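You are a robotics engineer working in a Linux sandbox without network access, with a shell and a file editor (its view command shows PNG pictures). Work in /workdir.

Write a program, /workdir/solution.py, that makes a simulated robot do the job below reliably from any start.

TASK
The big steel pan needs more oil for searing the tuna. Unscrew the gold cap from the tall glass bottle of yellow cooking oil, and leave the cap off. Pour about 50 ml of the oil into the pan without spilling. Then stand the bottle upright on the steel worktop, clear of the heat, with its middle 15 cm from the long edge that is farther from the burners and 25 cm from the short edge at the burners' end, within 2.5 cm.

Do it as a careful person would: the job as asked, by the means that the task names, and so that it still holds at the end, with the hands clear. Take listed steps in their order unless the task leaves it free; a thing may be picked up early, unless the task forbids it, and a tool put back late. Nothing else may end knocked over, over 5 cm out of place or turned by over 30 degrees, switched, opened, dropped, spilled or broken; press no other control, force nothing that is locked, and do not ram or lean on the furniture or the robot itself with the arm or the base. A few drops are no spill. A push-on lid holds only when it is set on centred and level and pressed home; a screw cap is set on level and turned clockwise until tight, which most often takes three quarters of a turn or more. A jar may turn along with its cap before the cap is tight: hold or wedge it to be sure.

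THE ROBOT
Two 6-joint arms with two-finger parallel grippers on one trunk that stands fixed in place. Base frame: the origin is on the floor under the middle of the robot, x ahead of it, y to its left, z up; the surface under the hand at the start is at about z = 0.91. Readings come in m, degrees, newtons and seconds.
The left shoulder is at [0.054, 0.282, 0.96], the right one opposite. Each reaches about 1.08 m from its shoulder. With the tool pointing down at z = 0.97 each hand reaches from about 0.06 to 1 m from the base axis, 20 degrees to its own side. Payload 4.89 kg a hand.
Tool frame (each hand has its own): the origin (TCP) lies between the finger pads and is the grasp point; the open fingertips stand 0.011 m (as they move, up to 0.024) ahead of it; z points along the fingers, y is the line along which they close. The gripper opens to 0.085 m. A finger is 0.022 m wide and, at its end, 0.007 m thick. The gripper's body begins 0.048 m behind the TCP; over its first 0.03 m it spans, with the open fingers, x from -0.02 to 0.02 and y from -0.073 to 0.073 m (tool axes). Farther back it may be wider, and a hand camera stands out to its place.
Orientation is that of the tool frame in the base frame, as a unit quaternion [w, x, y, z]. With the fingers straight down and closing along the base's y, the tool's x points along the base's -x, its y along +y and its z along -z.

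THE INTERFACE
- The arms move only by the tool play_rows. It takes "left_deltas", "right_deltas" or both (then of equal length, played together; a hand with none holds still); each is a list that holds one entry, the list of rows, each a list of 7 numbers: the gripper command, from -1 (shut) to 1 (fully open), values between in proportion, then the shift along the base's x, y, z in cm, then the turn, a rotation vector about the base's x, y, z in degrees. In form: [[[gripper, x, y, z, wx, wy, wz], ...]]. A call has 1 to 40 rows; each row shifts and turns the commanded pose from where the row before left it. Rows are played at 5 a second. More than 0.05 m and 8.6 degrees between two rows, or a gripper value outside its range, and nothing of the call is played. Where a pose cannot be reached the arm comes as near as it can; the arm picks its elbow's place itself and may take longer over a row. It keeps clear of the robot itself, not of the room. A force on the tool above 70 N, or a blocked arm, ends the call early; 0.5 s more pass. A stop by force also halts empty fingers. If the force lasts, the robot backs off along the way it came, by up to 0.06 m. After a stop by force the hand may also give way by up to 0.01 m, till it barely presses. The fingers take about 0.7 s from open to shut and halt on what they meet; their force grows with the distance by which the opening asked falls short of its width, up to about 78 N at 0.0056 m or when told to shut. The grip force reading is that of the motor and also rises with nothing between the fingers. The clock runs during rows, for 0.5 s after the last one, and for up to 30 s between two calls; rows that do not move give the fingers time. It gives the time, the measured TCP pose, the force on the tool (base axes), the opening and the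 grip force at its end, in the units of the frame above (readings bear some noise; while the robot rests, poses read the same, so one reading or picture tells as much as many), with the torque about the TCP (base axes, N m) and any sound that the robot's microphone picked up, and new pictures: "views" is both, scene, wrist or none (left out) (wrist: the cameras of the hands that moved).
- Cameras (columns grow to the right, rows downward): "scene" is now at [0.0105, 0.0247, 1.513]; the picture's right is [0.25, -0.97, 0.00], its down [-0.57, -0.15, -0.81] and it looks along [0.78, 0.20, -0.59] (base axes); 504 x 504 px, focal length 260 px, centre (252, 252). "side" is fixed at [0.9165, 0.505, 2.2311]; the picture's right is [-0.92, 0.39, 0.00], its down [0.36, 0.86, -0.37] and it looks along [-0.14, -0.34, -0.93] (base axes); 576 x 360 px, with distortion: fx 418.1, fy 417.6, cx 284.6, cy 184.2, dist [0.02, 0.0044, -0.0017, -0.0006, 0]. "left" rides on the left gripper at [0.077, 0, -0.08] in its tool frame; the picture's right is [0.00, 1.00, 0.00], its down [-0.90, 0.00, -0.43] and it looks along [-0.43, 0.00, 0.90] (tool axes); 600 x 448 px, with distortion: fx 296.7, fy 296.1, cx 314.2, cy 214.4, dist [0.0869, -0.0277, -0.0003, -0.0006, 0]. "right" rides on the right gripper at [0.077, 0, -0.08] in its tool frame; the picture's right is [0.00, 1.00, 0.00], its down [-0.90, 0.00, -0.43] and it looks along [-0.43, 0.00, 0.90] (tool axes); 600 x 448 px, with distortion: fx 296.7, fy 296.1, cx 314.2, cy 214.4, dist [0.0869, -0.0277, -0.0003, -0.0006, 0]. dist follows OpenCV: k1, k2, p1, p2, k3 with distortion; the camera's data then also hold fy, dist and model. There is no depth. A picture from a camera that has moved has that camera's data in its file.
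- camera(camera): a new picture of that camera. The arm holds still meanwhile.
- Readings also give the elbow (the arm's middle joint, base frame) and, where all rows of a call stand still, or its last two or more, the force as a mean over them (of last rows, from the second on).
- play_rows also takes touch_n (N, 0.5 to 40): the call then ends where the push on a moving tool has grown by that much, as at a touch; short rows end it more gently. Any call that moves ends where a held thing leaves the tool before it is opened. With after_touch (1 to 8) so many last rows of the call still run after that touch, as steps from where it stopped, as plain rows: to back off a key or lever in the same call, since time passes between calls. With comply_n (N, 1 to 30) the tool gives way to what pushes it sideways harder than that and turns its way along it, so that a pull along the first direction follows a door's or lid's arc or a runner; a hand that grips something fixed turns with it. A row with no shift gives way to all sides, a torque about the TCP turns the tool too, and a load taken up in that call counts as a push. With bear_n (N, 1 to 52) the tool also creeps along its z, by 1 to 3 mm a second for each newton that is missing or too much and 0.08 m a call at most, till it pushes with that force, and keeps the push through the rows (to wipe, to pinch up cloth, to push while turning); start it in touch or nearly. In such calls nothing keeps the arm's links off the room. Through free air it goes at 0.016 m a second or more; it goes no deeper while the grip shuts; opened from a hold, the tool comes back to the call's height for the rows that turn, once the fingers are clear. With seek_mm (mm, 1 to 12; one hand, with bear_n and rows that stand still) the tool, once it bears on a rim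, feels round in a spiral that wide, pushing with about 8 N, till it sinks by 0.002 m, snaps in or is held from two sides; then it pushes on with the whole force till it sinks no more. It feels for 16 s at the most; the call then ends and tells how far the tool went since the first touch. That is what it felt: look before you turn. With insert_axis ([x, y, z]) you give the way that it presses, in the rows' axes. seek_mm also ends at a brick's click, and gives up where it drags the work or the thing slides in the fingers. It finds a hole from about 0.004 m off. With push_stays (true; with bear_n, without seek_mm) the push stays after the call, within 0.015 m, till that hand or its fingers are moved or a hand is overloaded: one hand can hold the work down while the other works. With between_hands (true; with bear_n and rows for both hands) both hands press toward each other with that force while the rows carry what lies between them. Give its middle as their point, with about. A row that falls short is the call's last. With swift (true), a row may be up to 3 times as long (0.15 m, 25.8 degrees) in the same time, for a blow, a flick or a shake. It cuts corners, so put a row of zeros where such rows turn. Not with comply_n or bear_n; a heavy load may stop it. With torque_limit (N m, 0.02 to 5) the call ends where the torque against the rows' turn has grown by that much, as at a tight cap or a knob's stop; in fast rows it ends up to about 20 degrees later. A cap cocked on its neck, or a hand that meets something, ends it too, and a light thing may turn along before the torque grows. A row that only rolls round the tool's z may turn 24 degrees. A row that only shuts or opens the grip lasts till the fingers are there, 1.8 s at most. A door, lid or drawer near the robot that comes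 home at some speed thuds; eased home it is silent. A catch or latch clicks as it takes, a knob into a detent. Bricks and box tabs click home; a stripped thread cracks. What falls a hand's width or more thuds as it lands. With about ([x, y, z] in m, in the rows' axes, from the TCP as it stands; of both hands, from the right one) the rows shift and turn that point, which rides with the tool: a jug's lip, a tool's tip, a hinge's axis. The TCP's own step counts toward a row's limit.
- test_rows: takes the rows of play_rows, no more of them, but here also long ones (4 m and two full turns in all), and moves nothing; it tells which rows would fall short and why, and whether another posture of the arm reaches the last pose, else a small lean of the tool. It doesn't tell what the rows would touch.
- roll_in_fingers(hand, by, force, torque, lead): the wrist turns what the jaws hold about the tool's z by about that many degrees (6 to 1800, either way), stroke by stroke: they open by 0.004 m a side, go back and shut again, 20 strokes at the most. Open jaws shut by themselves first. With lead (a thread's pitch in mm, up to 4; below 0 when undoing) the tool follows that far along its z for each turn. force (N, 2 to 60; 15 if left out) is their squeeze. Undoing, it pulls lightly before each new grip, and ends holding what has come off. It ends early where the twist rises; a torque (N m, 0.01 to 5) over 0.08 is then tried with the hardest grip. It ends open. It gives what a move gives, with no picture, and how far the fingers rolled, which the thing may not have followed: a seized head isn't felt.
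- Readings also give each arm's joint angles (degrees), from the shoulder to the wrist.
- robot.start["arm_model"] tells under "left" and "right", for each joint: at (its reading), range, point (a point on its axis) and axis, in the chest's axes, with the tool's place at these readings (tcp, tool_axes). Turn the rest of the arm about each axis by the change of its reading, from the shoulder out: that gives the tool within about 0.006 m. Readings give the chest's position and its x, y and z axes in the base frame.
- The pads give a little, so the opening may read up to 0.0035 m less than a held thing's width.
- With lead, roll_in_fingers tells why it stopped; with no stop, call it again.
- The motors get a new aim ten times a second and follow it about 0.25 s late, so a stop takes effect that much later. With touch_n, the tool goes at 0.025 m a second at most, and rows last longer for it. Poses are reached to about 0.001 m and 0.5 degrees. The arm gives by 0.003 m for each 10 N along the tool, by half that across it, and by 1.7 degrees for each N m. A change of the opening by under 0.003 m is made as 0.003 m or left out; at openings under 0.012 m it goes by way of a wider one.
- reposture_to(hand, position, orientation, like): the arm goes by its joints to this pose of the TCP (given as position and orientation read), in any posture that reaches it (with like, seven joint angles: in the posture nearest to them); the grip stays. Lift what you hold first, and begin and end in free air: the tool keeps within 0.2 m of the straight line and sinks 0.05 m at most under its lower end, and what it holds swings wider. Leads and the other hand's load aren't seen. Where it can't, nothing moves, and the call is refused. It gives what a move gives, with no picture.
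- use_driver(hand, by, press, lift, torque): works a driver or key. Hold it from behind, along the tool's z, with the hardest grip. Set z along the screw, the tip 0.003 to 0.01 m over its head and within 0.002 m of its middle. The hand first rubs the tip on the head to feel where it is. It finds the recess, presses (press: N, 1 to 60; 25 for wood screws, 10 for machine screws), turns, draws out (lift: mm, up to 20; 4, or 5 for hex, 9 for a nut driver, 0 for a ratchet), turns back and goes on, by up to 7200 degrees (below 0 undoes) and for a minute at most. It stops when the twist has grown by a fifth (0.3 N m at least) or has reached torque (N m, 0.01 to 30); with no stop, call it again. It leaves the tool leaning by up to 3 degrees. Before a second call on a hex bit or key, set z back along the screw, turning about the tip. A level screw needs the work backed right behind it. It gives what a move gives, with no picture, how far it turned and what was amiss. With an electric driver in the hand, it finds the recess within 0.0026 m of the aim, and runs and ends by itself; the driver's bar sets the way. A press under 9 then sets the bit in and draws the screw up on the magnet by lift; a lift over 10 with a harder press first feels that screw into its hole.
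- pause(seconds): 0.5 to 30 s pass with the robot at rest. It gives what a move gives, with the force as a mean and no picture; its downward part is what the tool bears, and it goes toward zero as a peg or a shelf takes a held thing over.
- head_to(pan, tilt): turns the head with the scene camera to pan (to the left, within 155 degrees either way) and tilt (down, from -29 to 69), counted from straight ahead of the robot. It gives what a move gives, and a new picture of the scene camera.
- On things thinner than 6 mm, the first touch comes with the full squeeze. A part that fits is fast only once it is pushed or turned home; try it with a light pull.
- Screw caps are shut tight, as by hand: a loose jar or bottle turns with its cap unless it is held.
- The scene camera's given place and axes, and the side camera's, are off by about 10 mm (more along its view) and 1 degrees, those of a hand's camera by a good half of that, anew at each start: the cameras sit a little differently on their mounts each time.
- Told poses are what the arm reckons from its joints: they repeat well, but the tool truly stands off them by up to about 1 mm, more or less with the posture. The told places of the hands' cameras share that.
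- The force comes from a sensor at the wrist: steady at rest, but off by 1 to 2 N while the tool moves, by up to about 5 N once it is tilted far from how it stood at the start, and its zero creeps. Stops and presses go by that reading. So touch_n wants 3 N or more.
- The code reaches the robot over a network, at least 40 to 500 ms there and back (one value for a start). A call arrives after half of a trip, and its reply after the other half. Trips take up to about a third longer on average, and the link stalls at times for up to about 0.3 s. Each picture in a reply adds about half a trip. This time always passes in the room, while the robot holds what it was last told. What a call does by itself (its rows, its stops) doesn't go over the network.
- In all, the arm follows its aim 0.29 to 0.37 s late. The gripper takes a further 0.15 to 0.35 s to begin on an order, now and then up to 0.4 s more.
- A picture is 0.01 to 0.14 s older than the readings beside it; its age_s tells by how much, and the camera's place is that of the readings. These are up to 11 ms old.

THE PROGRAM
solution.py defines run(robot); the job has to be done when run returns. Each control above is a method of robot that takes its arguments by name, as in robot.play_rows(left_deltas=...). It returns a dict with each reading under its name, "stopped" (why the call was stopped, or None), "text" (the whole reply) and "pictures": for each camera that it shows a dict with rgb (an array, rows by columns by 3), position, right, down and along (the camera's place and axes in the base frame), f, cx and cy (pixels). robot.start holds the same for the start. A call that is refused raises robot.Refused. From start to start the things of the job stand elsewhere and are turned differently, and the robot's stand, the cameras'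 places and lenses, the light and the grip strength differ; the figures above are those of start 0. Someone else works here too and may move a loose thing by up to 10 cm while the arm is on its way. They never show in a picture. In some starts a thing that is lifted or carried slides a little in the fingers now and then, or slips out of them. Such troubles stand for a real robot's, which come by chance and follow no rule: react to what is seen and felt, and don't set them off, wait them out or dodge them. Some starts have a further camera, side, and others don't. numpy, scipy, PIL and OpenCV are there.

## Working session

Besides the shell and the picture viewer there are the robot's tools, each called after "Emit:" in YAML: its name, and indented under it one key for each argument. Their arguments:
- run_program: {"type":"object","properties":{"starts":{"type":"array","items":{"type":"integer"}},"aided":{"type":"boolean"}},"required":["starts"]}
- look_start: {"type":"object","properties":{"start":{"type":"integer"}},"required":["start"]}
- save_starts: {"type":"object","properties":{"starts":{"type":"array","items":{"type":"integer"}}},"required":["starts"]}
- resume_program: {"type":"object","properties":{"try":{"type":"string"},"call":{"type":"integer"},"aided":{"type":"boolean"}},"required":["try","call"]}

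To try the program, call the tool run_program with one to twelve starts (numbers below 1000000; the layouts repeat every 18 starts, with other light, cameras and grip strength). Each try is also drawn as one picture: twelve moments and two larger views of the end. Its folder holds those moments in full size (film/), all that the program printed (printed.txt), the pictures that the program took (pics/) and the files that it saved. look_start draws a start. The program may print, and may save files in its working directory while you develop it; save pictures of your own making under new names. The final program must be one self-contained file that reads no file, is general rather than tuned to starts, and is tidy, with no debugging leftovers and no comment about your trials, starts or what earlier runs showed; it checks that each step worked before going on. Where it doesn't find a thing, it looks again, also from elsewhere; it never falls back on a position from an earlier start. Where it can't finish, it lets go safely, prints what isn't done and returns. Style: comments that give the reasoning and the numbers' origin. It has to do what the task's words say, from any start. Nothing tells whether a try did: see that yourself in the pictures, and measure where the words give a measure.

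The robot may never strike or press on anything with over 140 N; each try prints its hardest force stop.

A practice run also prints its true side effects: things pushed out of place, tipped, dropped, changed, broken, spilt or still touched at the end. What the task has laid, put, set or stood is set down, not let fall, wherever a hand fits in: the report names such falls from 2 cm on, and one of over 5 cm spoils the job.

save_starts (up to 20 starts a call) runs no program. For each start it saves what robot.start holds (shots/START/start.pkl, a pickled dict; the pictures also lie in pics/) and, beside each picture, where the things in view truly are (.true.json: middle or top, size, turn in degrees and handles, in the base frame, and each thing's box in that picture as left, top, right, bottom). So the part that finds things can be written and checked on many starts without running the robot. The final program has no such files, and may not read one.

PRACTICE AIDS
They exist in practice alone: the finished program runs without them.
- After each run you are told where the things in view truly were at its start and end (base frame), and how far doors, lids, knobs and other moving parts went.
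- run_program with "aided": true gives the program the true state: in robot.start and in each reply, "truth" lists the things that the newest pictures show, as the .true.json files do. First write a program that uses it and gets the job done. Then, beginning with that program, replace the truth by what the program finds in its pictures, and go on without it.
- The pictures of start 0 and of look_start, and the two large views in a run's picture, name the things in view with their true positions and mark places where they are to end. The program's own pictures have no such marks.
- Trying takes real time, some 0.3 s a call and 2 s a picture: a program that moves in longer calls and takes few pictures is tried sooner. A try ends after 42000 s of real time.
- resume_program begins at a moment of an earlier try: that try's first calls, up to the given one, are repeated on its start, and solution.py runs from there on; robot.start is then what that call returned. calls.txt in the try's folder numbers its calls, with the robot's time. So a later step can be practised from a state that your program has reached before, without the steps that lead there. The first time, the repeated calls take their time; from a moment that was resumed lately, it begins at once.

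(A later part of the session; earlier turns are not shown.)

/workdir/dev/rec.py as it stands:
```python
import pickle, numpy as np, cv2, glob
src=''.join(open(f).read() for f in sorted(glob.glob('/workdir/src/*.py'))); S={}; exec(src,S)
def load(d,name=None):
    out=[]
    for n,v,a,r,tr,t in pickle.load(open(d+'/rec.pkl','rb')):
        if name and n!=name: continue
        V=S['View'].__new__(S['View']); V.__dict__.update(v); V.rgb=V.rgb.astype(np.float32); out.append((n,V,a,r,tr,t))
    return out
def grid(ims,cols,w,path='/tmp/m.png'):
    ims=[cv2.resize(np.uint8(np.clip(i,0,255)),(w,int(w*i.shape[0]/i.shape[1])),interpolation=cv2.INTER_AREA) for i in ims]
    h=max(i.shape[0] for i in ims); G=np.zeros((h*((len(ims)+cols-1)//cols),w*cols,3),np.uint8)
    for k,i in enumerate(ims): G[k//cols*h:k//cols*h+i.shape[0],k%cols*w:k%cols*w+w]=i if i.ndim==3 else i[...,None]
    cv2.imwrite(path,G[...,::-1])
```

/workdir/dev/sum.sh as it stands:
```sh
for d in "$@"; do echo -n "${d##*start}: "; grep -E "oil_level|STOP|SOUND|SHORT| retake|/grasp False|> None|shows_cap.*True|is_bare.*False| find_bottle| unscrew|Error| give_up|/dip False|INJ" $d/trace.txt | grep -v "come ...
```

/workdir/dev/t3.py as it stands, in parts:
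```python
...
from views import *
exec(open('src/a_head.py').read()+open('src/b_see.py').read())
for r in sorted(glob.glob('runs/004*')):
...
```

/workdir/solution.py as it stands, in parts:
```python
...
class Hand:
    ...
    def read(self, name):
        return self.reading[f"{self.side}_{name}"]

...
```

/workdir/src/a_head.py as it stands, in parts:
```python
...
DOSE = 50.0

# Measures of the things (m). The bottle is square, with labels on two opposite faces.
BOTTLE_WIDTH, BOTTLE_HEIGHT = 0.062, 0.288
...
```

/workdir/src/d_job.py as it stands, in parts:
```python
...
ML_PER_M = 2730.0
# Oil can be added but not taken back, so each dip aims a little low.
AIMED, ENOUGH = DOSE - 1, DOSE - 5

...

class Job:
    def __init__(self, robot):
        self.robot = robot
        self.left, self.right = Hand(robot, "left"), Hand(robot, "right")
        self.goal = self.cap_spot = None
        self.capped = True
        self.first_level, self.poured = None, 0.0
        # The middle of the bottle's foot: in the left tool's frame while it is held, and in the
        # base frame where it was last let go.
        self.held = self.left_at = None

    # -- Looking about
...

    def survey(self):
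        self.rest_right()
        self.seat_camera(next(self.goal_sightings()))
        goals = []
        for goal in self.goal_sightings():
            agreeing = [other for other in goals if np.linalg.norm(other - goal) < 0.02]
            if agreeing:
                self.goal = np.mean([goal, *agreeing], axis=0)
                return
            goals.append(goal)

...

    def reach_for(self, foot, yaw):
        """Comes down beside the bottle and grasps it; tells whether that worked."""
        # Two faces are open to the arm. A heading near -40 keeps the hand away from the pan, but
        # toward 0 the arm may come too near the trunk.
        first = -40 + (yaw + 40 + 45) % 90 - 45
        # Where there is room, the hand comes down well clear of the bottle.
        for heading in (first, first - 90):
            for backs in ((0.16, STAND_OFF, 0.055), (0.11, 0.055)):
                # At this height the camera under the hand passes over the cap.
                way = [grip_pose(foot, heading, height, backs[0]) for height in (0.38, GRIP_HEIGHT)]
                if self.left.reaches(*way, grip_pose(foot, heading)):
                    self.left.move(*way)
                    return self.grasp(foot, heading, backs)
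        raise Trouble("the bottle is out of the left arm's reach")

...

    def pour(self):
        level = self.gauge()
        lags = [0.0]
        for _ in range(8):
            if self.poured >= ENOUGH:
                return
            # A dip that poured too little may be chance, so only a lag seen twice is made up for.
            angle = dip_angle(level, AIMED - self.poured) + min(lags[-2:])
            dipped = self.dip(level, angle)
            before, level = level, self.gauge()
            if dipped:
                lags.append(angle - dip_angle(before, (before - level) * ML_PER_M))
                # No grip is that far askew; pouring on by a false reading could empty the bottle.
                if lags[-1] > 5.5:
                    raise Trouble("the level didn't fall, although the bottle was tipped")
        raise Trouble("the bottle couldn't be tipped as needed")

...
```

Emit:
run_program:
  starts: [2011,30402,4519,77130,581,912345,6620,128743,45007,333,8096,250114]
  aided: true

```text
start 2011: the program ran to its end; ended at 186 s after 90 calls; force stops 0; side effects: none; picture: runs/015_start2011/film.png
truly, at the start (base frame, m): canola oil bottle middle [0.537, -0.133, 1.054], turned 4.0 degrees; saute pan middle [0.942, 0.256, 0.993], turned 38.0 degrees; island back strip top [0.37, -0.38, 0.91], turned 90.0 degrees; lid middle [0.537, -0.133, 1.191], turned 4.0 degrees
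truly, at the end (base frame, m): canola oil bottle middle [0.39, 0.145, 1.054], turned 83.0 degrees; saute pan middle [0.942, 0.256, 0.993], turned 38.0 degrees; island back strip top [0.37, -0.38, 0.91], turned 90.0 degrees; pepper mill middle [0.56, -0.54, 1.0], turned 90.0 degrees; lid middle [0.389, -0.261, 0.92], turned -84.0 degrees; timer dial middle [0.58, -0.374, 0.941], turned to 0.0 degrees (shut 0.0, open 240.0); timer start button middle [0.596, -0.429, 0.934], slid to -0.0 (shut 0.0, open 0.002); kitchen timer middle [0.58, -0.4, 0.921], turned 90.0 degrees
truly, parts that move: timer dial turns from 0 (shut) to 240 (open) degrees: 0 at the start, 0 to 0 on the way, 0 at the end; timer start button slides from 0 (shut) to 2 (open) mm: -0 at the start, -0 to -0 on the way, -0 at the end; pilot igniter button slides from 0 (shut) to 5 (open) mm: -0 at the start, -0 to -0 on the way, -0 at the end; left burner knob turns from 0 (shut) to 180 (open) degrees: 0 at the start, 0 to 0 on the way, 0 at the end; right burner knob turns from 0 (shut) to 180 (open) degrees: 0 at the start, 0 to 0 on the way, 0 at the end
Done: the cap is off, 50 ml are poured, the bottle stands at its place.

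start 30402: the program ran to its end; ended at 199 s after 90 calls; force stops 0; side effects: none; picture: runs/015_start30402/film.png
truly, at the start (base frame, m): canola oil bottle middle [0.595, 0.002, 1.054], turned 33.0 degrees; saute pan middle [0.992, 0.256, 0.993], turned 38.0 degrees; island back strip top [0.42, -0.38, 0.91], turned 90.0 degrees; lid middle [0.595, 0.002, 1.191], turned 33.0 degrees
truly, at the end (base frame, m): canola oil bottle middle [0.442, 0.145, 1.054], turned 85.0 degrees; saute pan middle [0.992, 0.256, 0.993], turned 38.0 degrees; island back strip top [0.42, -0.38, 0.91], turned 90.0 degrees; pepper mill middle [0.61, -0.54, 1.0], turned 90.0 degrees; lid middle [0.443, -0.261, 0.92], turned -82.0 degrees
truly, parts that move: pilot igniter button slides from 0 (shut) to 5 (open) mm: -0 at the start, -0 to -0 on the way, -0 at the end; timer dial turns from 0 (shut) to 240 (open) degrees: 0 at the start, 0 to 0 on the way, 0 at the end; left burner knob turns from 0 (shut) to 180 (open) degrees: 0 at the start, 0 to 0 on the way, 0 at the end; timer start button slides from 0 (shut) to 2 (open) mm: -0 at the start, -0 to -0 on the way, -0 at the end
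Done: the cap is off, 50 ml are poured, the bottle stands at its place.

start 4519: the program ran to its end; ended at 162 s after 75 calls; force stops 0; side effects: none; picture: runs/015_start4519/film.png
truly, at the start (base frame, m): canola oil bottle middle [0.658, -0.24, 1.054], turned 0.0 degrees; saute pan middle [0.942, 0.206, 0.993], turned 38.0 degrees; island back strip top [0.37, -0.43, 0.91], turned 90.0 degrees; lid middle [0.658, -0.24, 1.191], turned 0.0 degrees; timer dial middle [0.58, -0.424, 0.941], turned to 0.0 degrees (shut 0.0, open 240.0)
truly, at the end (base frame, m): canola oil bottle middle [0.392, 0.1, 1.054], turned -95.0 degrees; saute pan middle [0.942, 0.206, 0.993], turned 38.0 degrees; island back strip top [0.37, -0.43, 0.91], turned 90.0 degrees; pepper mill middle [0.56, -0.59, 1.0], turned 90.0 degrees; lid middle [0.393, -0.264, 0.92], turned 107.0 degrees; timer dial middle [0.58, -0.424, 0.941], turned to 0.0 degrees (shut 0.0, open 240.0); timer start button middle [0.596, -0.479, 0.934], slid to -0.0 (shut 0.0, open 0.002); kitchen timer middle [0.58, -0.45, 0.921], turned 90.0 degrees
truly, parts that move: timer dial turns from 0 (shut) to 240 (open) degrees: 0 at the start, 0 to 0 on the way, 0 at the end; timer start button slides from 0 (shut) to 2 (open) mm: -0 at the start, -0 to -0 on the way, -0 at the end; pilot igniter button slides from 0 (shut) to 5 (open) mm: -0 at the start, -0 to -0 on the way, -0 at the end; left burner knob turns from 0 (shut) to 180 (open) degrees: 0 at the start, 0 to 0 on the way, 0 at the end; right burner knob turns from 0 (shut) to 180 (open) degrees: 0 at the start, 0 to 0 on the way, 0 at the end
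Done: the cap is off, 50 ml are poured, the bottle stands at its place.

start 77130: the program ran to its end; ended at 202 s after 90 calls; force stops 0; side effects: none; picture: runs/015_start77130/film.png
truly, at the start (base frame, m): canola oil bottle middle [0.595, 0.002, 1.054], turned 33.0 degrees; saute pan middle [0.992, 0.256, 0.993], turned 38.0 degrees; island back strip top [0.42, -0.38, 0.91], turned 90.0 degrees; lid middle [0.595, 0.002, 1.191], turned 33.0 degrees
truly, at the end (base frame, m): canola oil bottle middle [0.441, 0.149, 1.054], turned 84.0 degrees; saute pan middle [0.992, 0.256, 0.993], turned 38.0 degrees; island back strip top [0.42, -0.38, 0.91], turned 90.0 degrees; pepper mill middle [0.61, -0.54, 1.0], turned 90.0 degrees; lid middle [0.438, -0.259, 0.92], turned -81.0 degrees
truly, parts that move: pilot igniter button slides from 0 (shut) to 5 (open) mm: -0 at the start, -0 to -0 on the way, -0 at the end; timer dial turns from 0 (shut) to 240 (open) degrees: 0 at the start, 0 to 0 on the way, 0 at the end; left burner knob turns from 0 (shut) to 180 (open) degrees: 0 at the start, 0 to 0 on the way, 0 at the end; timer start button slides from 0 (shut) to 2 (open) mm: -0 at the start, -0 to -0 on the way, -0 at the end
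Done: the cap is off, 50 ml are poured, the bottle stands at its place.

start 581: the program ran to its end; ended at 158 s after 75 calls; force stops 0; side effects: none; picture: runs/015_start581/film.png
truly, at the start (base frame, m): canola oil bottle middle [0.536, -0.222, 1.054], turned -80.0 degrees; saute pan middle [0.942, 0.206, 0.993], turned 38.0 degrees; island back strip top [0.37, -0.43, 0.91], turned 90.0 degrees; lid middle [0.536, -0.222, 1.191], turned -80.0 degrees
truly, at the end (base frame, m): canola oil bottle middle [0.386, 0.096, 1.054], turned -95.0 degrees; saute pan middle [0.942, 0.206, 0.993], turned 38.0 degrees; island back strip top [0.37, -0.43, 0.91], turned 90.0 degrees; pepper mill middle [0.56, -0.59, 1.0], turned 90.0 degrees; lid middle [0.386, -0.26, 0.92], turned 97.0 degrees; timer dial middle [0.58, -0.424, 0.941], turned to 0.0 degrees (shut 0.0, open 240.0); timer start button middle [0.596, -0.479, 0.934], slid to -0.0 (shut 0.0, open 0.002); kitchen timer middle [0.58, -0.45, 0.921], turned 90.0 degrees
truly, parts that move: timer dial turns from 0 (shut) to 240 (open) degrees: 0 at the start, 0 to 0 on the way, 0 at the end; timer start button slides from 0 (shut) to 2 (open) mm: -0 at the start, -0 to -0 on the way, -0 at the end; pilot igniter button slides from 0 (shut) to 5 (open) mm: -0 at the start, -0 to -0 on the way, -0 at the end; left burner knob turns from 0 (shut) to 180 (open) degrees: 0 at the start, 0 to 0 on the way, 0 at the end; right burner knob turns from 0 (shut) to 180 (open) degrees: 0 at the start, 0 to 0 on the way, 0 at the end
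Done: the cap is off, 50 ml are poured, the bottle stands at its place.

start 912345: the program ran to its end; ended at 161 s after 75 calls; force stops 0; side effects: none; picture: runs/015_start912345/film.png
truly, at the start (base frame, m): canola oil bottle middle [0.554, -0.233, 1.054], turned 162.0 degrees; saute pan middle [0.942, 0.256, 0.993], turned 38.0 degrees; island back strip top [0.37, -0.38, 0.91], turned 90.0 degrees; lid middle [0.554, -0.233, 1.191], turned 162.0 degrees
truly, at the end (base frame, m): canola oil bottle middle [0.391, 0.144, 1.054], turned 84.0 degrees; saute pan middle [0.942, 0.256, 0.993], turned 38.0 degrees; island back strip top [0.37, -0.38, 0.91], turned 90.0 degrees; pepper mill middle [0.56, -0.54, 1.0], turned 90.0 degrees; lid middle [0.39, -0.259, 0.92], turned -80.0 degrees; timer dial middle [0.58, -0.374, 0.941], turned to 0.0 degrees (shut 0.0, open 240.0); timer start button middle [0.596, -0.429, 0.934], slid to -0.0 (shut 0.0, open 0.002); kitchen timer middle [0.58, -0.4, 0.921], turned 90.0 degrees
truly, parts that move: timer dial turns from 0 (shut) to 240 (open) degrees: 0 at the start, 0 to 0 on the way, 0 at the end; timer start button slides from 0 (shut) to 2 (open) mm: -0 at the start, -0 to -0 on the way, -0 at the end; left burner knob turns from 0 (shut) to 180 (open) degrees: 0 at the start, 0 to 0 on the way, 0 at the end; pilot igniter button slides from 0 (shut) to 5 (open) mm: -0 at the start, -0 to -0 on the way, -0 at the end; right burner knob turns from 0 (shut) to 180 (open) degrees: 0 at the start, 0 to 0 on the way, 0 at the end
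Done: the cap is off, 50 ml are poured, the bottle stands at its place.

start 6620: the program ran to its end; ended at 197 s after 96 calls; force stops 0; side effects: none; picture: runs/015_start6620/film.png
truly, at the start (base frame, m): canola oil bottle middle [0.607, -0.085, 1.054], turned 48.0 degrees; saute pan middle [0.942, 0.306, 0.993], turned 38.0 degrees; island back strip top [0.37, -0.33, 0.91], turned 90.0 degrees; lid middle [0.607, -0.085, 1.191], turned 48.0 degrees
truly, at the end (base frame, m): canola oil bottle middle [0.389, 0.196, 1.054], turned 85.0 degrees; saute pan middle [0.942, 0.306, 0.993], turned 38.0 degrees; island back strip top [0.37, -0.33, 0.91], turned 90.0 degrees; pepper mill middle [0.56, -0.49, 1.0], turned 90.0 degrees; lid middle [0.391, -0.26, 0.92], turned -81.0 degrees; timer dial middle [0.58, -0.324, 0.941], turned to 0.0 degrees (shut 0.0, open 240.0); timer start button middle [0.596, -0.379, 0.934], slid to -0.0 (shut 0.0, open 0.002)
truly, parts that move: timer dial turns from 0 (shut) to 240 (open) degrees: 0 at the start, 0 to 0 on the way, 0 at the end; timer start button slides from 0 (shut) to 2 (open) mm: -0 at the start, -0 to -0 on the way, -0 at the end; pilot igniter button slides from 0 (shut) to 5 (open) mm: -0 at the start, -0 to -0 on the way, -0 at the end; left burner knob turns from 0 (shut) to 180 (open) degrees: 0 at the start, 0 to 0 on the way, 0 at the end; right burner knob turns from 0 (shut) to 180 (open) degrees: 0 at the start, 0 to 0 on the way, 0 at the end
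Done: the cap is off, 50 ml are poured, the bottle stands at its place.

start 128743: the program ran to its end; ended at 174 s after 78 calls; force stops 0; side effects: none; picture: runs/015_start128743/film.png
truly, at the start (base frame, m): canola oil bottle middle [0.623, -0.115, 1.054], turned -12.0 degrees; saute pan middle [0.942, 0.256, 0.993], turned 38.0 degrees; island back strip top [0.37, -0.38, 0.91], turned 90.0 degrees; lid middle [0.623, -0.115, 1.191], turned -12.0 degrees
truly, at the end (base frame, m): canola oil bottle middle [0.387, 0.142, 1.054], turned -95.0 degrees; saute pan middle [0.942, 0.256, 0.993], turned 38.0 degrees; island back strip top [0.37, -0.38, 0.91], turned 90.0 degrees; pepper mill middle [0.56, -0.54, 1.0], turned 90.0 degrees; lid middle [0.392, -0.258, 0.92], turned 98.0 degrees; timer dial middle [0.58, -0.374, 0.941], turned to 0.0 degrees (shut 0.0, open 240.0); timer start button middle [0.596, -0.429, 0.934], slid to -0.0 (shut 0.0, open 0.002); kitchen timer middle [0.58, -0.4, 0.921], turned 90.0 degrees
truly, parts that move: timer dial turns from 0 (shut) to 240 (open) degrees: 0 at the start, 0 to 0 on the way, 0 at the end; timer start button slides from 0 (shut) to 2 (open) mm: -0 at the start, -0 to -0 on the way, -0 at the end; pilot igniter button slides from 0 (shut) to 5 (open) mm: -0 at the start, -0 to -0 on the way, -0 at the end; left burner knob turns from 0 (shut) to 180 (open) degrees: 0 at the start, 0 to 0 on the way, 0 at the end; right burner knob turns from 0 (shut) to 180 (open) degrees: 0 at the start, 0 to 0 on the way, 0 at the end
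Done: the cap is off, 50 ml are poured, the bottle stands at its place.

start 45007: the program ran to its end; ended at 173 s after 78 calls; force stops 0; side effects: none; picture: runs/015_start45007/film.png
truly, at the start (base frame, m): canola oil bottle middle [0.623, -0.115, 1.054], turned -12.0 degrees; saute pan middle [0.942, 0.256, 0.993], turned 38.0 degrees; island back strip top [0.37, -0.38, 0.91], turned 90.0 degrees; lid middle [0.623, -0.115, 1.191], turned -12.0 degrees
truly, at the end (base frame, m): canola oil bottle middle [0.387, 0.147, 1.054], turned -95.0 degrees; saute pan middle [0.942, 0.256, 0.993], turned 38.0 degrees; island back strip top [0.37, -0.38, 0.91], turned 90.0 degrees; pepper mill middle [0.56, -0.54, 1.0], turned 90.0 degrees; lid middle [0.388, -0.263, 0.92], turned 103.0 degrees; timer dial middle [0.58, -0.374, 0.941], turned to 0.0 degrees (shut 0.0, open 240.0); timer start button middle [0.596, -0.429, 0.934], slid to -0.0 (shut 0.0, open 0.002); kitchen timer middle [0.58, -0.4, 0.921], turned 90.0 degrees
truly, parts that move: timer dial turns from 0 (shut) to 240 (open) degrees: 0 at the start, 0 to 0 on the way, 0 at the end; timer start button slides from 0 (shut) to 2 (open) mm: -0 at the start, -0 to -0 on the way, -0 at the end; pilot igniter button slides from 0 (shut) to 5 (open) mm: -0 at the start, -0 to -0 on the way, -0 at the end; left burner knob turns from 0 (shut) to 180 (open) degrees: 0 at the start, 0 to 0 on the way, 0 at the end; right burner knob turns from 0 (shut) to 180 (open) degrees: 0 at the start, 0 to 0 on the way, 0 at the end
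Done: the cap is off, 50 ml are poured, the bottle stands at its place.

start 333: the program ran to its end; ended at 213 s after 90 calls; force stops 0; side effects: none; picture: runs/015_start333/film.png
truly, at the start (base frame, m): canola oil bottle middle [0.658, -0.086, 1.054], turned -153.0 degrees; saute pan middle [0.942, 0.256, 0.993], turned 38.0 degrees; island back strip top [0.37, -0.38, 0.91], turned 90.0 degrees; lid middle [0.658, -0.086, 1.191], turned -153.0 degrees
truly, at the end (base frame, m): canola oil bottle middle [0.387, 0.145, 1.054], turned -94.0 degrees; saute pan middle [0.942, 0.256, 0.993], turned 38.0 degrees; island back strip top [0.37, -0.38, 0.91], turned 90.0 degrees; pepper mill middle [0.56, -0.54, 1.0], turned 90.0 degrees; lid middle [0.387, -0.259, 0.92], turned 104.0 degrees; timer dial middle [0.58, -0.374, 0.941], turned to 0.0 degrees (shut 0.0, open 240.0); timer start button middle [0.596, -0.429, 0.934], slid to -0.0 (shut 0.0, open 0.002); kitchen timer middle [0.58, -0.4, 0.921], turned 90.0 degrees
truly, parts that move: timer dial turns from 0 (shut) to 240 (open) degrees: 0 at the start, 0 to 0 on the way, 0 at the end; timer start button slides from 0 (shut) to 2 (open) mm: -0 at the start, -0 to -0 on the way, -0 at the end; pilot igniter button slides from 0 (shut) to 5 (open) mm: -0 at the start, -0 to -0 on the way, -0 at the end; left burner knob turns from 0 (shut) to 180 (open) degrees: 0 at the start, 0 to 0 on the way, 0 at the end; right burner knob turns from 0 (shut) to 180 (open) degrees: 0 at the start, 0 to 0 on the way, 0 at the end
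Done: the cap is off, 50 ml are poured, the bottle stands at its place.

start 8096: the program ran to its end; ended at 210 s after 90 calls; force stops 0; side effects: none; picture: runs/015_start8096/film.png
truly, at the start (base frame, m): canola oil bottle middle [0.607, -0.085, 1.054], turned 48.0 degrees; saute pan middle [0.942, 0.306, 0.993], turned 38.0 degrees; island back strip top [0.37, -0.33, 0.91], turned 90.0 degrees; lid middle [0.607, -0.085, 1.191], turned 48.0 degrees
truly, at the end (base frame, m): canola oil bottle middle [0.39, 0.196, 1.054], turned 85.0 degrees; saute pan middle [0.942, 0.306, 0.993], turned 38.0 degrees; island back strip top [0.37, -0.33, 0.91], turned 90.0 degrees; pepper mill middle [0.56, -0.49, 1.0], turned 90.0 degrees; lid middle [0.389, -0.26, 0.92], turned -80.0 degrees; timer dial middle [0.58, -0.324, 0.941], turned to 0.0 degrees (shut 0.0, open 240.0); timer start button middle [0.596, -0.379, 0.934], slid to -0.0 (shut 0.0, open 0.002)
truly, parts that move: timer dial turns from 0 (shut) to 240 (open) degrees: 0 at the start, 0 to 0 on the way, 0 at the end; timer start button slides from 0 (shut) to 2 (open) mm: -0 at the start, -0 to -0 on the way, -0 at the end; pilot igniter button slides from 0 (shut) to 5 (open) mm: -0 at the start, -0 to -0 on the way, -0 at the end; left burner knob turns from 0 (shut) to 180 (open) degrees: 0 at the start, 0 to 0 on the way, 0 at the end; right burner knob turns from 0 (shut) to 180 (open) degrees: 0 at the start, 0 to 0 on the way, 0 at the end
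Done: the cap is off, 50 ml are poured, the bottle stands at its place.

start 250114: the program ran to its end; ended at 199 s after 90 calls; force stops 0; side effects: none; picture: runs/015_start250114/film.png
truly, at the start (base frame, m): canola oil bottle middle [0.674, -0.212, 1.054], turned 15.0 degrees; saute pan middle [0.942, 0.206, 0.993], turned 38.0 degrees; island back strip top [0.37, -0.43, 0.91], turned 90.0 degrees; lid middle [0.674, -0.212, 1.191], turned 15.0 degrees
truly, at the end (base frame, m): canola oil bottle middle [0.388, 0.096, 1.054], turned 85.0 degrees; saute pan middle [0.942, 0.206, 0.993], turned 38.0 degrees; island back strip top [0.37, -0.43, 0.91], turned 90.0 degrees; pepper mill middle [0.56, -0.59, 1.0], turned 90.0 degrees; lid middle [0.39, -0.26, 0.92], turned -78.0 degrees; timer dial middle [0.58, -0.424, 0.941], turned to 0.0 degrees (shut 0.0, open 240.0); timer start button middle [0.596, -0.479, 0.934], slid to -0.0 (shut 0.0, open 0.002); kitchen timer middle [0.58, -0.45, 0.921], turned 90.0 degrees
truly, parts that move: timer dial turns from 0 (shut) to 240 (open) degrees: 0 at the start, 0 to 0 on the way, 0 at the end; timer start button slides from 0 (shut) to 2 (open) mm: -0 at the start, -0 to -0 on the way, -0 at the end; pilot igniter button slides from 0 (shut) to 5 (open) mm: -0 at the start, -0 to -0 on the way, -0 at the end; left burner knob turns from 0 (shut) to 180 (open) degrees: 0 at the start, 0 to 0 on the way, 0 at the end; right burner knob turns from 0 (shut) to 180 (open) degrees: 0 at the start, 0 to 0 on the way, 0 at the end
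Done: the cap is off, 50 ml are poured, the bottle stands at its place.
```

```bash
cd /workdir; bash dev/sum.sh runs/015*
cat > dev/t12.py <<'EOF'
import sys; sys.path.insert(0,'dev')
from rec import *
import re
for d in sorted(sum((glob.glob(a) for a in sys.argv[1:]),[])):
    log=pickle.load(open(d+'/log.pkl','rb'))
    gf=[o['left_grip_force'] for n,k,o in log if 'left_finger_gap' in o and abs(o['left_finger_gap']-.062)<.003]
    gaps=[o['left_finger_gap'] for n,k,o in log if 'left_finger_gap' in o and o['left_finger_gap']<.08]
    tz=[round(1000*(o['left_position'][2]-1.03)) for n,k,o in log if 'left_deltas' in k and k.get('touch_n')==5]
    cz=[round(1000*(o['right_position'][2]-.91)) for n,k,o in log if 'right_deltas' in k and k.get('touch_n')==4]
    rec=load(d)
    pans=[r for n,V,a,r,tr,t in rec if n=='find_pan']
    sh=[r for n,V,a,r,tr,t in rec if n=='camera_shift']
    print(d[5:],'grip %.0f-%.0f'%(min(gf),max(gf)),'gap %.1f-%.1f'%(1e3*min(gaps),1e3*max(gaps)),'slides',tz,'cap',cz,'pan',np.round(pans[0][:2],3),'shift',np.round(1e3*sh[-1]))
EOF
python dev/t12.py 'runs/013*' 'runs/015*'
```

```text
128743: find_bottle;unscrew;0.0682;0.0678;0.0692;
2011: find_bottle;unscrew;0.0782;0.0786;0.0784;
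250114: find_bottle;unscrew;0.0698;0.0700;0.0696;
30402: find_bottle;unscrew;0.0874;0.0876;0.0876;
333: find_bottle;unscrew;0.0822;0.0816;0.0816;
45007: find_bottle;unscrew;0.0890;0.0886;0.0888;
4519: find_bottle;unscrew;0.0732;0.0716;0.0732;
581: find_bottle;unscrew;0.0796;0.0798;0.0794;
6620: find_bottle;find_top None;find_top None;unscrew;0.0732;0.0728;0.0730;
77130: find_bottle;unscrew;0.0714;0.0710;0.0710;
8096: find_bottle;unscrew;0.0724;0.0722;0.0720;
912345: find_bottle;unscrew;0.0738;0.0732;0.0734;
013_start100 grip 94-96 gap 61.7-61.7 slides [0, 0, 0] cap [23] pan [0.863 0.142] shift [1. 2. 5.]
013_start101 grip 94-95 gap 61.6-61.6 slides [0, 0, 0, 1] cap [24] pan [0.848 0.175] shift [ 9.  2. -5.]
013_start102 grip 94-95 gap 61.6-61.6 slides [1, 0, 0, 1] cap [23] pan [0.908 0.133] shift [ 8. -1. -3.]
013_start103 grip 93-96 gap 61.2-61.6 slides [6, 1, 7, 5] cap [23] pan [0.86  0.172] shift [ 3. -5. -8.]
013_start104 grip 89-91 gap 61.7-61.7 slides [6, 0, 0, 3] cap [24] pan [0.869 0.232] shift [ 2. -3.  2.]
013_start105 grip 74-77 gap 61.6-61.6 slides [17, 0, 0] cap [23] pan [0.863 0.19 ] shift [-1. -1. -3.]
013_start106 grip 74-76 gap 61.7-61.7 slides [0, 1, 1, 1] cap [24] pan [0.854 0.124] shift [-1. -0.  2.]
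013_start107 grip 74-76 gap 61.5-61.5 slides [0, 0, 0, 0] cap [23] pan [0.878 0.25 ] shift [2. 6. 3.]
013_start108 grip 81-82 gap 61.6-61.6 slides [0, 0, 0, 0] cap [23] pan [0.905 0.181] shift [2. 3. 6.]
015_start128743 grip 94-96 gap 61.6-61.6 slides [0, 11, 0] cap [23] pan [0.86 0.19] shift [-4.  3.  4.]
015_start2011 grip 84-86 gap 61.6-61.6 slides [1, 0, 0, 0] cap [23] pan [0.863 0.19 ] shift [-5. -4.  5.]
015_start250114 grip 79-81 gap 61.6-61.6 slides [0, 0, 0, 0] cap [24] pan [0.875 0.133] shift [11. -2. -9.]
015_start30402 grip 75-76 gap 61.1-61.6 slides [0, 0, 0, 0] cap [23] pan [0.911 0.184] shift [-2. -5.  4.]
015_start333 grip 94-96 gap 61.6-61.6 slides [0, 0, 0, 1] cap [23] pan [0.86  0.178] shift [8. 4. 1.]
015_start45007 grip 82-83 gap 61.2-61.6 slides [7, 0, 0] cap [23] pan [0.866 0.187] shift [ 4. -1.  7.]
015_start4519 grip 80-82 gap 61.6-61.6 slides [-1, 1, 1] cap [24] pan [0.863 0.13 ] shift [11.  3. -7.]
015_start581 grip 94-96 gap 61.6-61.6 slides [0, 5, 5] cap [24] pan [0.875 0.151] shift [1. 4. 6.]
015_start6620 grip 87-89 gap 61.6-61.6 slides [0, 1, 1, 0] cap [23] pan [0.866 0.241] shift [ 1. -6.  9.]
015_start77130 grip 83-84 gap 61.6-61.6 slides [0, 1, 1, 1] cap [24] pan [0.914 0.175] shift [ 0. -3. -4.]
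015_start8096 grip 78-80 gap 61.6-61.6 slides [1, 1, 1, 1] cap [24] pan [0.854 0.226] shift [  7.   0. -17.]
015_start912345 grip 85-86 gap 61.7-61.7 slides [0, 0, 0] cap [23] pan [0.875 0.196] shift [ 4.  1. -0.]
```

```bash
cd /workdir; python - <<'EOF'
def sub(p,a,b):
    s=open(p).read(); assert s.count(a)==1,(p,a); open(p,'w').write(s.replace(a,b))
sub('src/d_job.py','''# Oil can be added but not taken back, so each dip aims a little low.
AIMED, ENOUGH = DOSE - 1, DOSE - 5''','''# Oil can be added but not taken back, so each dip aims a little low. Enough is a tenth short of
# the dose at the most, with 1 ml allowed for reading the level.
AIMED, ENOUGH = DOSE - 1, DOSE - 4''')
sub('src/a_head.py','''# Measures of the things (m). The bottle is square, with labels on two opposite faces.''',
'''# The things' own measures (m), as the hand cameras show them; their places are looked for. The
# bottle is square, with labels on two opposite faces.''')
sub('src/d_job.py','''    def reach_for(self, foot, yaw):''','''    def reach_for(self, foot, yaw):''')
sub('src/d_job.py','''    def survey(self):
''','''    def survey(self):
        """Finds the bottle's place; it counts once two views agree on it."""
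''')
sub('src/d_job.py','''    def pour(self):
''','''    def pour(self):
        """Dips and gauges in turn till the level has fallen by the dose."""
''')
sub('src/d_job.py','''class Job:
''','''class Job:
    """The steps of the job, and what is known so far about the bottle and the oil."""

''')
EOF
cat src/*.py > solution.py
python - <<'EOF'
import ast,re
s=open('/workdir/solution.py').read(); t=ast.parse(s)
names=set()
for n in ast.walk(t):
    if isinstance(n,(ast.FunctionDef,ast.ClassDef)): names.add(n.name)
    if isinstance(n,ast.Name) and isinstance(n.ctx,ast.Store): names.add(n.id)
print('used once only:',[n for n in names if len(re.findall(r'\b'+n+r'\b',s))<2])
print('longest line',max(map(len,s.splitlines())),'lines',len(s.splitlines()))
EOF
grep -n -i -E "open\(|truth|pickle|trial|\btry [0-9]|start [0-9]|earlier run|debug|TODO" solution.py; python -c "import solution; print('imports fine')"; md5sum solution.py
python -c "
s=[5401,73802,1443,640804,29165,888,317023,9008,51219,470,160214,7019]; print([x%18 for x in s])"
```

```text
used once only: []
longest line 111 lines 943
imports fine
316129292ecb266400d4cfe1f9efa8d1  solution.py
[1, 2, 3, 4, 5, 6, 7, 8, 9, 2, 14, 17]
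```

Emit:
run_program:
  starts: [5401,73802,1443,640804,29165,888,317023,9008,51219,470,160214,7019]

```text
start 5401: the program ran to its end; ended at 181 s after 81 calls; force stops 0; side effects: none; picture: runs/016_start5401/film.png
truly, at the start (base frame, m): canola oil bottle middle [0.658, -0.24, 1.054], turned 0.0 degrees; saute pan middle [0.942, 0.206, 0.993], turned 38.0 degrees; island back strip top [0.37, -0.43, 0.91], turned 90.0 degrees; lid middle [0.658, -0.24, 1.191], turned 0.0 degrees
truly, at the end (base frame, m): canola oil bottle middle [0.386, 0.098, 1.054], turned -94.0 degrees; saute pan middle [0.942, 0.206, 0.993], turned 38.0 degrees; island back strip top [0.37, -0.43, 0.91], turned 90.0 degrees; pepper mill middle [0.56, -0.59, 1.0], turned 90.0 degrees; lid middle [0.388, -0.261, 0.92], turned 101.0 degrees; timer dial middle [0.58, -0.424, 0.941], turned to 0.0 degrees (shut 0.0, open 240.0); timer start button middle [0.596, -0.479, 0.934], slid to -0.0 (shut 0.0, open 0.002); kitchen timer middle [0.58, -0.45, 0.921], turned 90.0 degrees
truly, parts that move: timer dial turns from 0 (shut) to 240 (open) degrees: 0 at the start, 0 to 0 on the way, 0 at the end; timer start button slides from 0 (shut) to 2 (open) mm: -0 at the start, -0 to -0 on the way, -0 at the end; pilot igniter button slides from 0 (shut) to 5 (open) mm: -0 at the start, -0 to -0 on the way, -0 at the end; left burner knob turns from 0 (shut) to 180 (open) degrees: 0 at the start, 0 to 0 on the way, 0 at the end; right burner knob turns from 0 (shut) to 180 (open) degrees: 0 at the start, 0 to 0 on the way, 0 at the end
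Done: the cap is off, 56 ml are poured, the bottle stands at its place.

start 73802: the program ran to its end; ended at 174 s after 85 calls; force stops 0; side effects: none; picture: runs/016_start73802/film.png
truly, at the start (base frame, m): canola oil bottle middle [0.623, -0.28, 1.054], turned 176.0 degrees; saute pan middle [0.942, 0.206, 0.993], turned 38.0 degrees; island back strip top [0.37, -0.43, 0.91], turned 90.0 degrees; lid middle [0.623, -0.28, 1.191], turned 176.0 degrees
truly, at the end (base frame, m): canola oil bottle middle [0.391, 0.094, 1.054], turned 84.0 degrees; saute pan middle [0.942, 0.206, 0.993], turned 38.0 degrees; island back strip top [0.37, -0.43, 0.91], turned 90.0 degrees; pepper mill middle [0.56, -0.59, 1.0], turned 90.0 degrees; lid middle [0.39, -0.262, 0.92], turned -84.0 degrees; timer dial middle [0.58, -0.424, 0.941], turned to 0.0 degrees (shut 0.0, open 240.0); timer start button middle [0.596, -0.479, 0.934], slid to -0.0 (shut 0.0, open 0.002); kitchen timer middle [0.58, -0.45, 0.921], turned 90.0 degrees
truly, parts that move: timer dial turns from 0 (shut) to 240 (open) degrees: 0 at the start, 0 to 0 on the way, 0 at the end; timer start button slides from 0 (shut) to 2 (open) mm: -0 at the start, -0 to -0 on the way, -0 at the end; left burner knob turns from 0 (shut) to 180 (open) degrees: 0 at the start, 0 to 0 on the way, 0 at the end; pilot igniter button slides from 0 (shut) to 5 (open) mm: -0 at the start, -0 to -0 on the way, -0 at the end; right burner knob turns from 0 (shut) to 180 (open) degrees: 0 at the start, 0 to 0 on the way, 0 at the end
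Done: the cap is off, 48 ml are poured, the bottle stands at its place.

start 1443: the program ran to its end; ended at 155 s after 75 calls; force stops 0; side effects: none; picture: runs/016_start1443/film.png
truly, at the start (base frame, m): canola oil bottle middle [0.561, -0.105, 1.054], turned 101.0 degrees; saute pan middle [0.942, 0.206, 0.993], turned 38.0 degrees; island back strip top [0.37, -0.43, 0.91], turned 90.0 degrees; lid middle [0.561, -0.105, 1.191], turned 101.0 degrees
truly, at the end (base frame, m): canola oil bottle middle [0.394, 0.095, 1.054], turned 84.0 degrees; saute pan middle [0.942, 0.206, 0.993], turned 38.0 degrees; island back strip top [0.37, -0.43, 0.91], turned 90.0 degrees; pepper mill middle [0.56, -0.59, 1.0], turned 90.0 degrees; lid middle [0.394, -0.26, 0.92], turned -83.0 degrees; timer dial middle [0.58, -0.424, 0.941], turned to 0.0 degrees (shut 0.0, open 240.0); timer start button middle [0.596, -0.479, 0.934], slid to -0.0 (shut 0.0, open 0.002); kitchen timer middle [0.58, -0.45, 0.921], turned 90.0 degrees
truly, parts that move: timer dial turns from 0 (shut) to 240 (open) degrees: 0 at the start, 0 to 0 on the way, 0 at the end; timer start button slides from 0 (shut) to 2 (open) mm: -0 at the start, -0 to -0 on the way, -0 at the end; pilot igniter button slides from 0 (shut) to 5 (open) mm: -0 at the start, -0 to -0 on the way, -0 at the end; left burner knob turns from 0 (shut) to 180 (open) degrees: 0 at the start, 0 to 0 on the way, 0 at the end; right burner knob turns from 0 (shut) to 180 (open) degrees: 0 at the start, 0 to 0 on the way, 0 at the end
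Done: the cap is off, 50 ml are poured, the bottle stands at its place.

start 640804: the program ran to its end; ended at 192 s after 90 calls; force stops 0; side effects: none; picture: runs/016_start640804/film.png
truly, at the start (base frame, m): canola oil bottle middle [0.674, -0.212, 1.054], turned 15.0 degrees; saute pan middle [0.942, 0.206, 0.993], turned 38.0 degrees; island back strip top [0.37, -0.43, 0.91], turned 90.0 degrees; lid middle [0.674, -0.212, 1.191], turned 15.0 degrees
truly, at the end (base frame, m): canola oil bottle middle [0.388, 0.099, 1.054], turned 85.0 degrees; saute pan middle [0.942, 0.206, 0.993], turned 38.0 degrees; island back strip top [0.37, -0.43, 0.91], turned 90.0 degrees; pepper mill middle [0.56, -0.59, 1.0], turned 90.0 degrees; lid middle [0.388, -0.262, 0.92], turned -82.0 degrees; timer dial middle [0.58, -0.424, 0.941], turned to 0.0 degrees (shut 0.0, open 240.0); timer start button middle [0.596, -0.479, 0.934], slid to -0.0 (shut 0.0, open 0.002); kitchen timer middle [0.58, -0.45, 0.921], turned 90.0 degrees
truly, parts that move: timer dial turns from 0 (shut) to 240 (open) degrees: 0 at the start, 0 to 0 on the way, 0 at the end; timer start button slides from 0 (shut) to 2 (open) mm: -0 at the start, -0 to -0 on the way, -0 at the end; pilot igniter button slides from 0 (shut) to 5 (open) mm: -0 at the start, -0 to -0 on the way, -0 at the end; left burner knob turns from 0 (shut) to 180 (open) degrees: 0 at the start, 0 to 0 on the way, 0 at the end; right burner knob turns from 0 (shut) to 180 (open) degrees: 0 at the start, 0 to 0 on the way, 0 at the end
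Done: the cap is off, 51 ml are poured, the bottle stands at its place.

start 29165: the program ran to its end; ended at 184 s after 91 calls; force stops 0; side effects: none; picture: runs/016_start29165/film.png
truly, at the start (base frame, m): canola oil bottle middle [0.536, -0.222, 1.054], turned -80.0 degrees; saute pan middle [0.942, 0.206, 0.993], turned 38.0 degrees; island back strip top [0.37, -0.43, 0.91], turned 90.0 degrees; lid middle [0.536, -0.222, 1.191], turned -80.0 degrees
truly, at the end (base frame, m): canola oil bottle middle [0.391, 0.102, 1.054], turned -95.0 degrees; saute pan middle [0.942, 0.206, 0.993], turned 38.0 degrees; island back strip top [0.37, -0.43, 0.91], turned 90.0 degrees; pepper mill middle [0.56, -0.59, 1.0], turned 90.0 degrees; lid middle [0.391, -0.259, 0.92], turned 103.0 degrees; timer dial middle [0.58, -0.424, 0.941], turned to 0.0 degrees (shut 0.0, open 240.0); timer start button middle [0.596, -0.479, 0.934], slid to -0.0 (shut 0.0, open 0.002); kitchen timer middle [0.58, -0.45, 0.921], turned 90.0 degrees
truly, parts that move: timer dial turns from 0 (shut) to 240 (open) degrees: 0 at the start, 0 to 0 on the way, 0 at the end; timer start button slides from 0 (shut) to 2 (open) mm: -0 at the start, -0 to -0 on the way, -0 at the end; pilot igniter button slides from 0 (shut) to 5 (open) mm: -0 at the start, -0 to -0 on the way, -0 at the end; left burner knob turns from 0 (shut) to 180 (open) degrees: 0 at the start, 0 to 0 on the way, 0 at the end; right burner knob turns from 0 (shut) to 180 (open) degrees: 0 at the start, 0 to 0 on the way, 0 at the end
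Done: the cap is off, 46 ml are poured, the bottle stands at its place.

start 888: the program ran to its end; ended at 188 s after 90 calls; force stops 0; side effects: none; picture: runs/016_start888/film.png
truly, at the start (base frame, m): canola oil bottle middle [0.646, -0.095, 1.054], turned 53.0 degrees; saute pan middle [0.992, 0.256, 0.993], turned 38.0 degrees; island back strip top [0.42, -0.38, 0.91], turned 90.0 degrees; lid middle [0.646, -0.095, 1.191], turned 53.0 degrees
truly, at the end (base frame, m): canola oil bottle middle [0.436, 0.149, 1.054], turned 86.0 degrees; saute pan middle [0.992, 0.256, 0.993], turned 38.0 degrees; island back strip top [0.42, -0.38, 0.91], turned 90.0 degrees; pepper mill middle [0.61, -0.54, 1.0], turned 90.0 degrees; lid middle [0.435, -0.262, 0.92], turned -80.0 degrees
truly, parts that move: pilot igniter button slides from 0 (shut) to 5 (open) mm: -0 at the start, -0 to -0 on the way, -0 at the end; timer dial turns from 0 (shut) to 240 (open) degrees: 0 at the start, 0 to 0 on the way, 0 at the end; left burner knob turns from 0 (shut) to 180 (open) degrees: 0 at the start, 0 to 0 on the way, 0 at the end; timer start button slides from 0 (shut) to 2 (open) mm: -0 at the start, -0 to -0 on the way, -0 at the end; right burner knob turns from 0 (shut) to 180 (open) degrees: 0 at the start, 0 to 0 on the way, 0 at the end
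Done: the cap is off, 58 ml are poured, the bottle stands at its place.

start 317023: the program ran to its end; ended at 155 s after 75 calls; force stops 0; side effects: none; picture: runs/016_start317023/film.png
truly, at the start (base frame, m): canola oil bottle middle [0.623, -0.115, 1.054], turned -12.0 degrees; saute pan middle [0.942, 0.256, 0.993], turned 38.0 degrees; island back strip top [0.37, -0.38, 0.91], turned 90.0 degrees; lid middle [0.623, -0.115, 1.191], turned -12.0 degrees
truly, at the end (base frame, m): canola oil bottle middle [0.391, 0.143, 1.054], turned -95.0 degrees; saute pan middle [0.942, 0.256, 0.993], turned 38.0 degrees; island back strip top [0.37, -0.38, 0.91], turned 90.0 degrees; pepper mill middle [0.56, -0.54, 1.0], turned 90.0 degrees; lid middle [0.387, -0.259, 0.92], turned 98.0 degrees; timer dial middle [0.58, -0.374, 0.941], turned to 0.0 degrees (shut 0.0, open 240.0); timer start button middle [0.596, -0.429, 0.934], slid to -0.0 (shut 0.0, open 0.002); kitchen timer middle [0.58, -0.4, 0.921], turned 90.0 degrees
truly, parts that move: timer dial turns from 0 (shut) to 240 (open) degrees: 0 at the start, 0 to 0 on the way, 0 at the end; timer start button slides from 0 (shut) to 2 (open) mm: -0 at the start, -0 to -0 on the way, -0 at the end; pilot igniter button slides from 0 (shut) to 5 (open) mm: -0 at the start, -0 to -0 on the way, -0 at the end; left burner knob turns from 0 (shut) to 180 (open) degrees: 0 at the start, 0 to 0 on the way, 0 at the end; right burner knob turns from 0 (shut) to 180 (open) degrees: 0 at the start, 0 to 0 on the way, 0 at the end
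Done: the cap is off, 46 ml are poured, the bottle stands at its place.

start 9008: the program ran to its end; ended at 181 s after 75 calls; force stops 0; side effects: none; picture: runs/016_start9008/film.png
truly, at the start (base frame, m): canola oil bottle middle [0.607, -0.096, 1.054], turned 139.0 degrees; saute pan middle [0.992, 0.256, 0.993], turned 38.0 degrees; island back strip top [0.42, -0.38, 0.91], turned 90.0 degrees; lid middle [0.607, -0.096, 1.191], turned 139.0 degrees
truly, at the end (base frame, m): canola oil bottle middle [0.439, 0.14, 1.054], turned 86.0 degrees; saute pan middle [0.992, 0.256, 0.993], turned 38.0 degrees; island back strip top [0.42, -0.38, 0.91], turned 90.0 degrees; pepper mill middle [0.61, -0.54, 1.0], turned 90.0 degrees; lid middle [0.436, -0.254, 0.92], turned -79.0 degrees
truly, parts that move: pilot igniter button slides from 0 (shut) to 5 (open) mm: -0 at the start, -0 to -0 on the way, -0 at the end; timer dial turns from 0 (shut) to 240 (open) degrees: 0 at the start, 0 to 0 on the way, 0 at the end; left burner knob turns from 0 (shut) to 180 (open) degrees: 0 at the start, 0 to 0 on the way, 0 at the end; timer start button slides from 0 (shut) to 2 (open) mm: -0 at the start, -0 to -0 on the way, -0 at the end; right burner knob turns from 0 (shut) to 180 (open) degrees: 0 at the start, 0 to 0 on the way, 0 at the end
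Done: the cap is off, 54 ml are poured, the bottle stands at its place.

start 51219: the program ran to its end; ended at 217 s after 112 calls; force stops 0; side effects: none; picture: runs/016_start51219/film.png
truly, at the start (base frame, m): canola oil bottle middle [0.658, -0.086, 1.054], turned -153.0 degrees; saute pan middle [0.942, 0.256, 0.993], turned 38.0 degrees; island back strip top [0.37, -0.38, 0.91], turned 90.0 degrees; lid middle [0.658, -0.086, 1.191], turned -153.0 degrees
truly, at the end (base frame, m): canola oil bottle middle [0.384, 0.146, 1.054], turned -95.0 degrees; saute pan middle [0.942, 0.256, 0.993], turned 38.0 degrees; island back strip top [0.37, -0.38, 0.91], turned 90.0 degrees; pepper mill middle [0.56, -0.54, 1.0], turned 90.0 degrees; lid middle [0.388, -0.258, 0.92], turned 107.0 degrees; timer dial middle [0.58, -0.374, 0.941], turned to 0.0 degrees (shut 0.0, open 240.0); timer start button middle [0.596, -0.429, 0.934], slid to -0.0 (shut 0.0, open 0.002); kitchen timer middle [0.58, -0.4, 0.921], turned 90.0 degrees
truly, parts that move: timer dial turns from 0 (shut) to 240 (open) degrees: 0 at the start, 0 to 0 on the way, 0 at the end; timer start button slides from 0 (shut) to 2 (open) mm: -0 at the start, -0 to -0 on the way, -0 at the end; pilot igniter button slides from 0 (shut) to 5 (open) mm: -0 at the start, -0 to -0 on the way, -0 at the end; left burner knob turns from 0 (shut) to 180 (open) degrees: 0 at the start, 0 to 0 on the way, 0 at the end; right burner knob turns from 0 (shut) to 180 (open) degrees: 0 at the start, 0 to 0 on the way, 0 at the end
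Done: the cap is off, 46 ml are poured, the bottle stands at its place.

start 470: the program ran to its end; ended at 204 s after 88 calls; force stops 0; side effects: none; picture: runs/016_start470/film.png
truly, at the start (base frame, m): canola oil bottle middle [0.623, -0.28, 1.054], turned 176.0 degrees; saute pan middle [0.942, 0.206, 0.993], turned 38.0 degrees; island back strip top [0.37, -0.43, 0.91], turned 90.0 degrees; lid middle [0.623, -0.28, 1.191], turned 176.0 degrees
truly, at the end (base frame, m): canola oil bottle middle [0.389, 0.094, 1.054], turned 86.0 degrees; saute pan middle [0.942, 0.206, 0.993], turned 38.0 degrees; island back strip top [0.37, -0.43, 0.91], turned 90.0 degrees; pepper mill middle [0.56, -0.59, 1.0], turned 90.0 degrees; lid middle [0.386, -0.257, 0.92], turned -81.0 degrees; timer dial middle [0.58, -0.424, 0.941], turned to 0.0 degrees (shut 0.0, open 240.0); timer start button middle [0.596, -0.479, 0.934], slid to -0.0 (shut 0.0, open 0.002); kitchen timer middle [0.58, -0.45, 0.921], turned 90.0 degrees
truly, parts that move: timer dial turns from 0 (shut) to 240 (open) degrees: 0 at the start, 0 to 0 on the way, 0 at the end; timer start button slides from 0 (shut) to 2 (open) mm: -0 at the start, -0 to -0 on the way, -0 at the end; pilot igniter button slides from 0 (shut) to 5 (open) mm: -0 at the start, -0 to -0 on the way, -0 at the end; left burner knob turns from 0 (shut) to 180 (open) degrees: 0 at the start, 0 to 0 on the way, 0 at the end; right burner knob turns from 0 (shut) to 180 (open) degrees: 0 at the start, 0 to 0 on the way, 0 at the end
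Done: the cap is off, 47 ml are poured, the bottle stands at its place.

start 160214: the program ran to its end; ended at 197 s after 90 calls; force stops 0; side effects: none; picture: runs/016_start160214/film.png
truly, at the start (base frame, m): canola oil bottle middle [0.607, -0.085, 1.054], turned 48.0 degrees; saute pan middle [0.942, 0.306, 0.993], turned 38.0 degrees; island back strip top [0.37, -0.33, 0.91], turned 90.0 degrees; lid middle [0.607, -0.085, 1.191], turned 48.0 degrees
truly, at the end (base frame, m): canola oil bottle middle [0.39, 0.2, 1.054], turned 85.0 degrees; saute pan middle [0.942, 0.306, 0.993], turned 38.0 degrees; island back strip top [0.37, -0.33, 0.91], turned 90.0 degrees; pepper mill middle [0.56, -0.49, 1.0], turned 90.0 degrees; lid middle [0.393, -0.261, 0.92], turned -81.0 degrees; timer dial middle [0.58, -0.324, 0.941], turned to 0.0 degrees (shut 0.0, open 240.0); timer start button middle [0.596, -0.379, 0.934], slid to -0.0 (shut 0.0, open 0.002)
truly, parts that move: timer dial turns from 0 (shut) to 240 (open) degrees: 0 at the start, 0 to 0 on the way, 0 at the end; timer start button slides from 0 (shut) to 2 (open) mm: -0 at the start, -0 to -0 on the way, -0 at the end; pilot igniter button slides from 0 (shut) to 5 (open) mm: -0 at the start, -0 to -0 on the way, -0 at the end; left burner knob turns from 0 (shut) to 180 (open) degrees: 0 at the start, 0 to 0 on the way, 0 at the end; right burner knob turns from 0 (shut) to 180 (open) degrees: 0 at the start, 0 to 0 on the way, 0 at the end
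Done: the cap is off, 50 ml are poured, the bottle stands at its place.

start 7019: the program ran to its end; ended at 163 s after 75 calls; force stops 0; side effects: none; picture: runs/016_start7019/film.png
truly, at the start (base frame, m): canola oil bottle middle [0.539, -0.076, 1.054], turned 169.0 degrees; saute pan middle [0.942, 0.306, 0.993], turned 38.0 degrees; island back strip top [0.37, -0.33, 0.91], turned 90.0 degrees; lid middle [0.539, -0.076, 1.191], turned 169.0 degrees
truly, at the end (base frame, m): canola oil bottle middle [0.388, 0.195, 1.054], turned 85.0 degrees; saute pan middle [0.942, 0.306, 0.993], turned 38.0 degrees; island back strip top [0.37, -0.33, 0.91], turned 90.0 degrees; pepper mill middle [0.56, -0.49, 1.0], turned 90.0 degrees; lid middle [0.396, -0.26, 0.92], turned -81.0 degrees; timer dial middle [0.58, -0.324, 0.941], turned to 0.0 degrees (shut 0.0, open 240.0); timer start button middle [0.596, -0.379, 0.934], slid to -0.0 (shut 0.0, open 0.002)
truly, parts that move: timer dial turns from 0 (shut) to 240 (open) degrees: 0 at the start, 0 to 0 on the way, 0 at the end; timer start button slides from 0 (shut) to 2 (open) mm: -0 at the start, -0 to -0 on the way, -0 at the end; pilot igniter button slides from 0 (shut) to 5 (open) mm: -0 at the start, -0 to -0 on the way, -0 at the end; left burner knob turns from 0 (shut) to 180 (open) degrees: 0 at the start, 0 to 0 on the way, 0 at the end; right burner knob turns from 0 (shut) to 180 (open) degrees: 0 at the start, 0 to 0 on the way, 0 at the end
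Done: the cap is off, 51 ml are poured, the bottle stands at its place.
```

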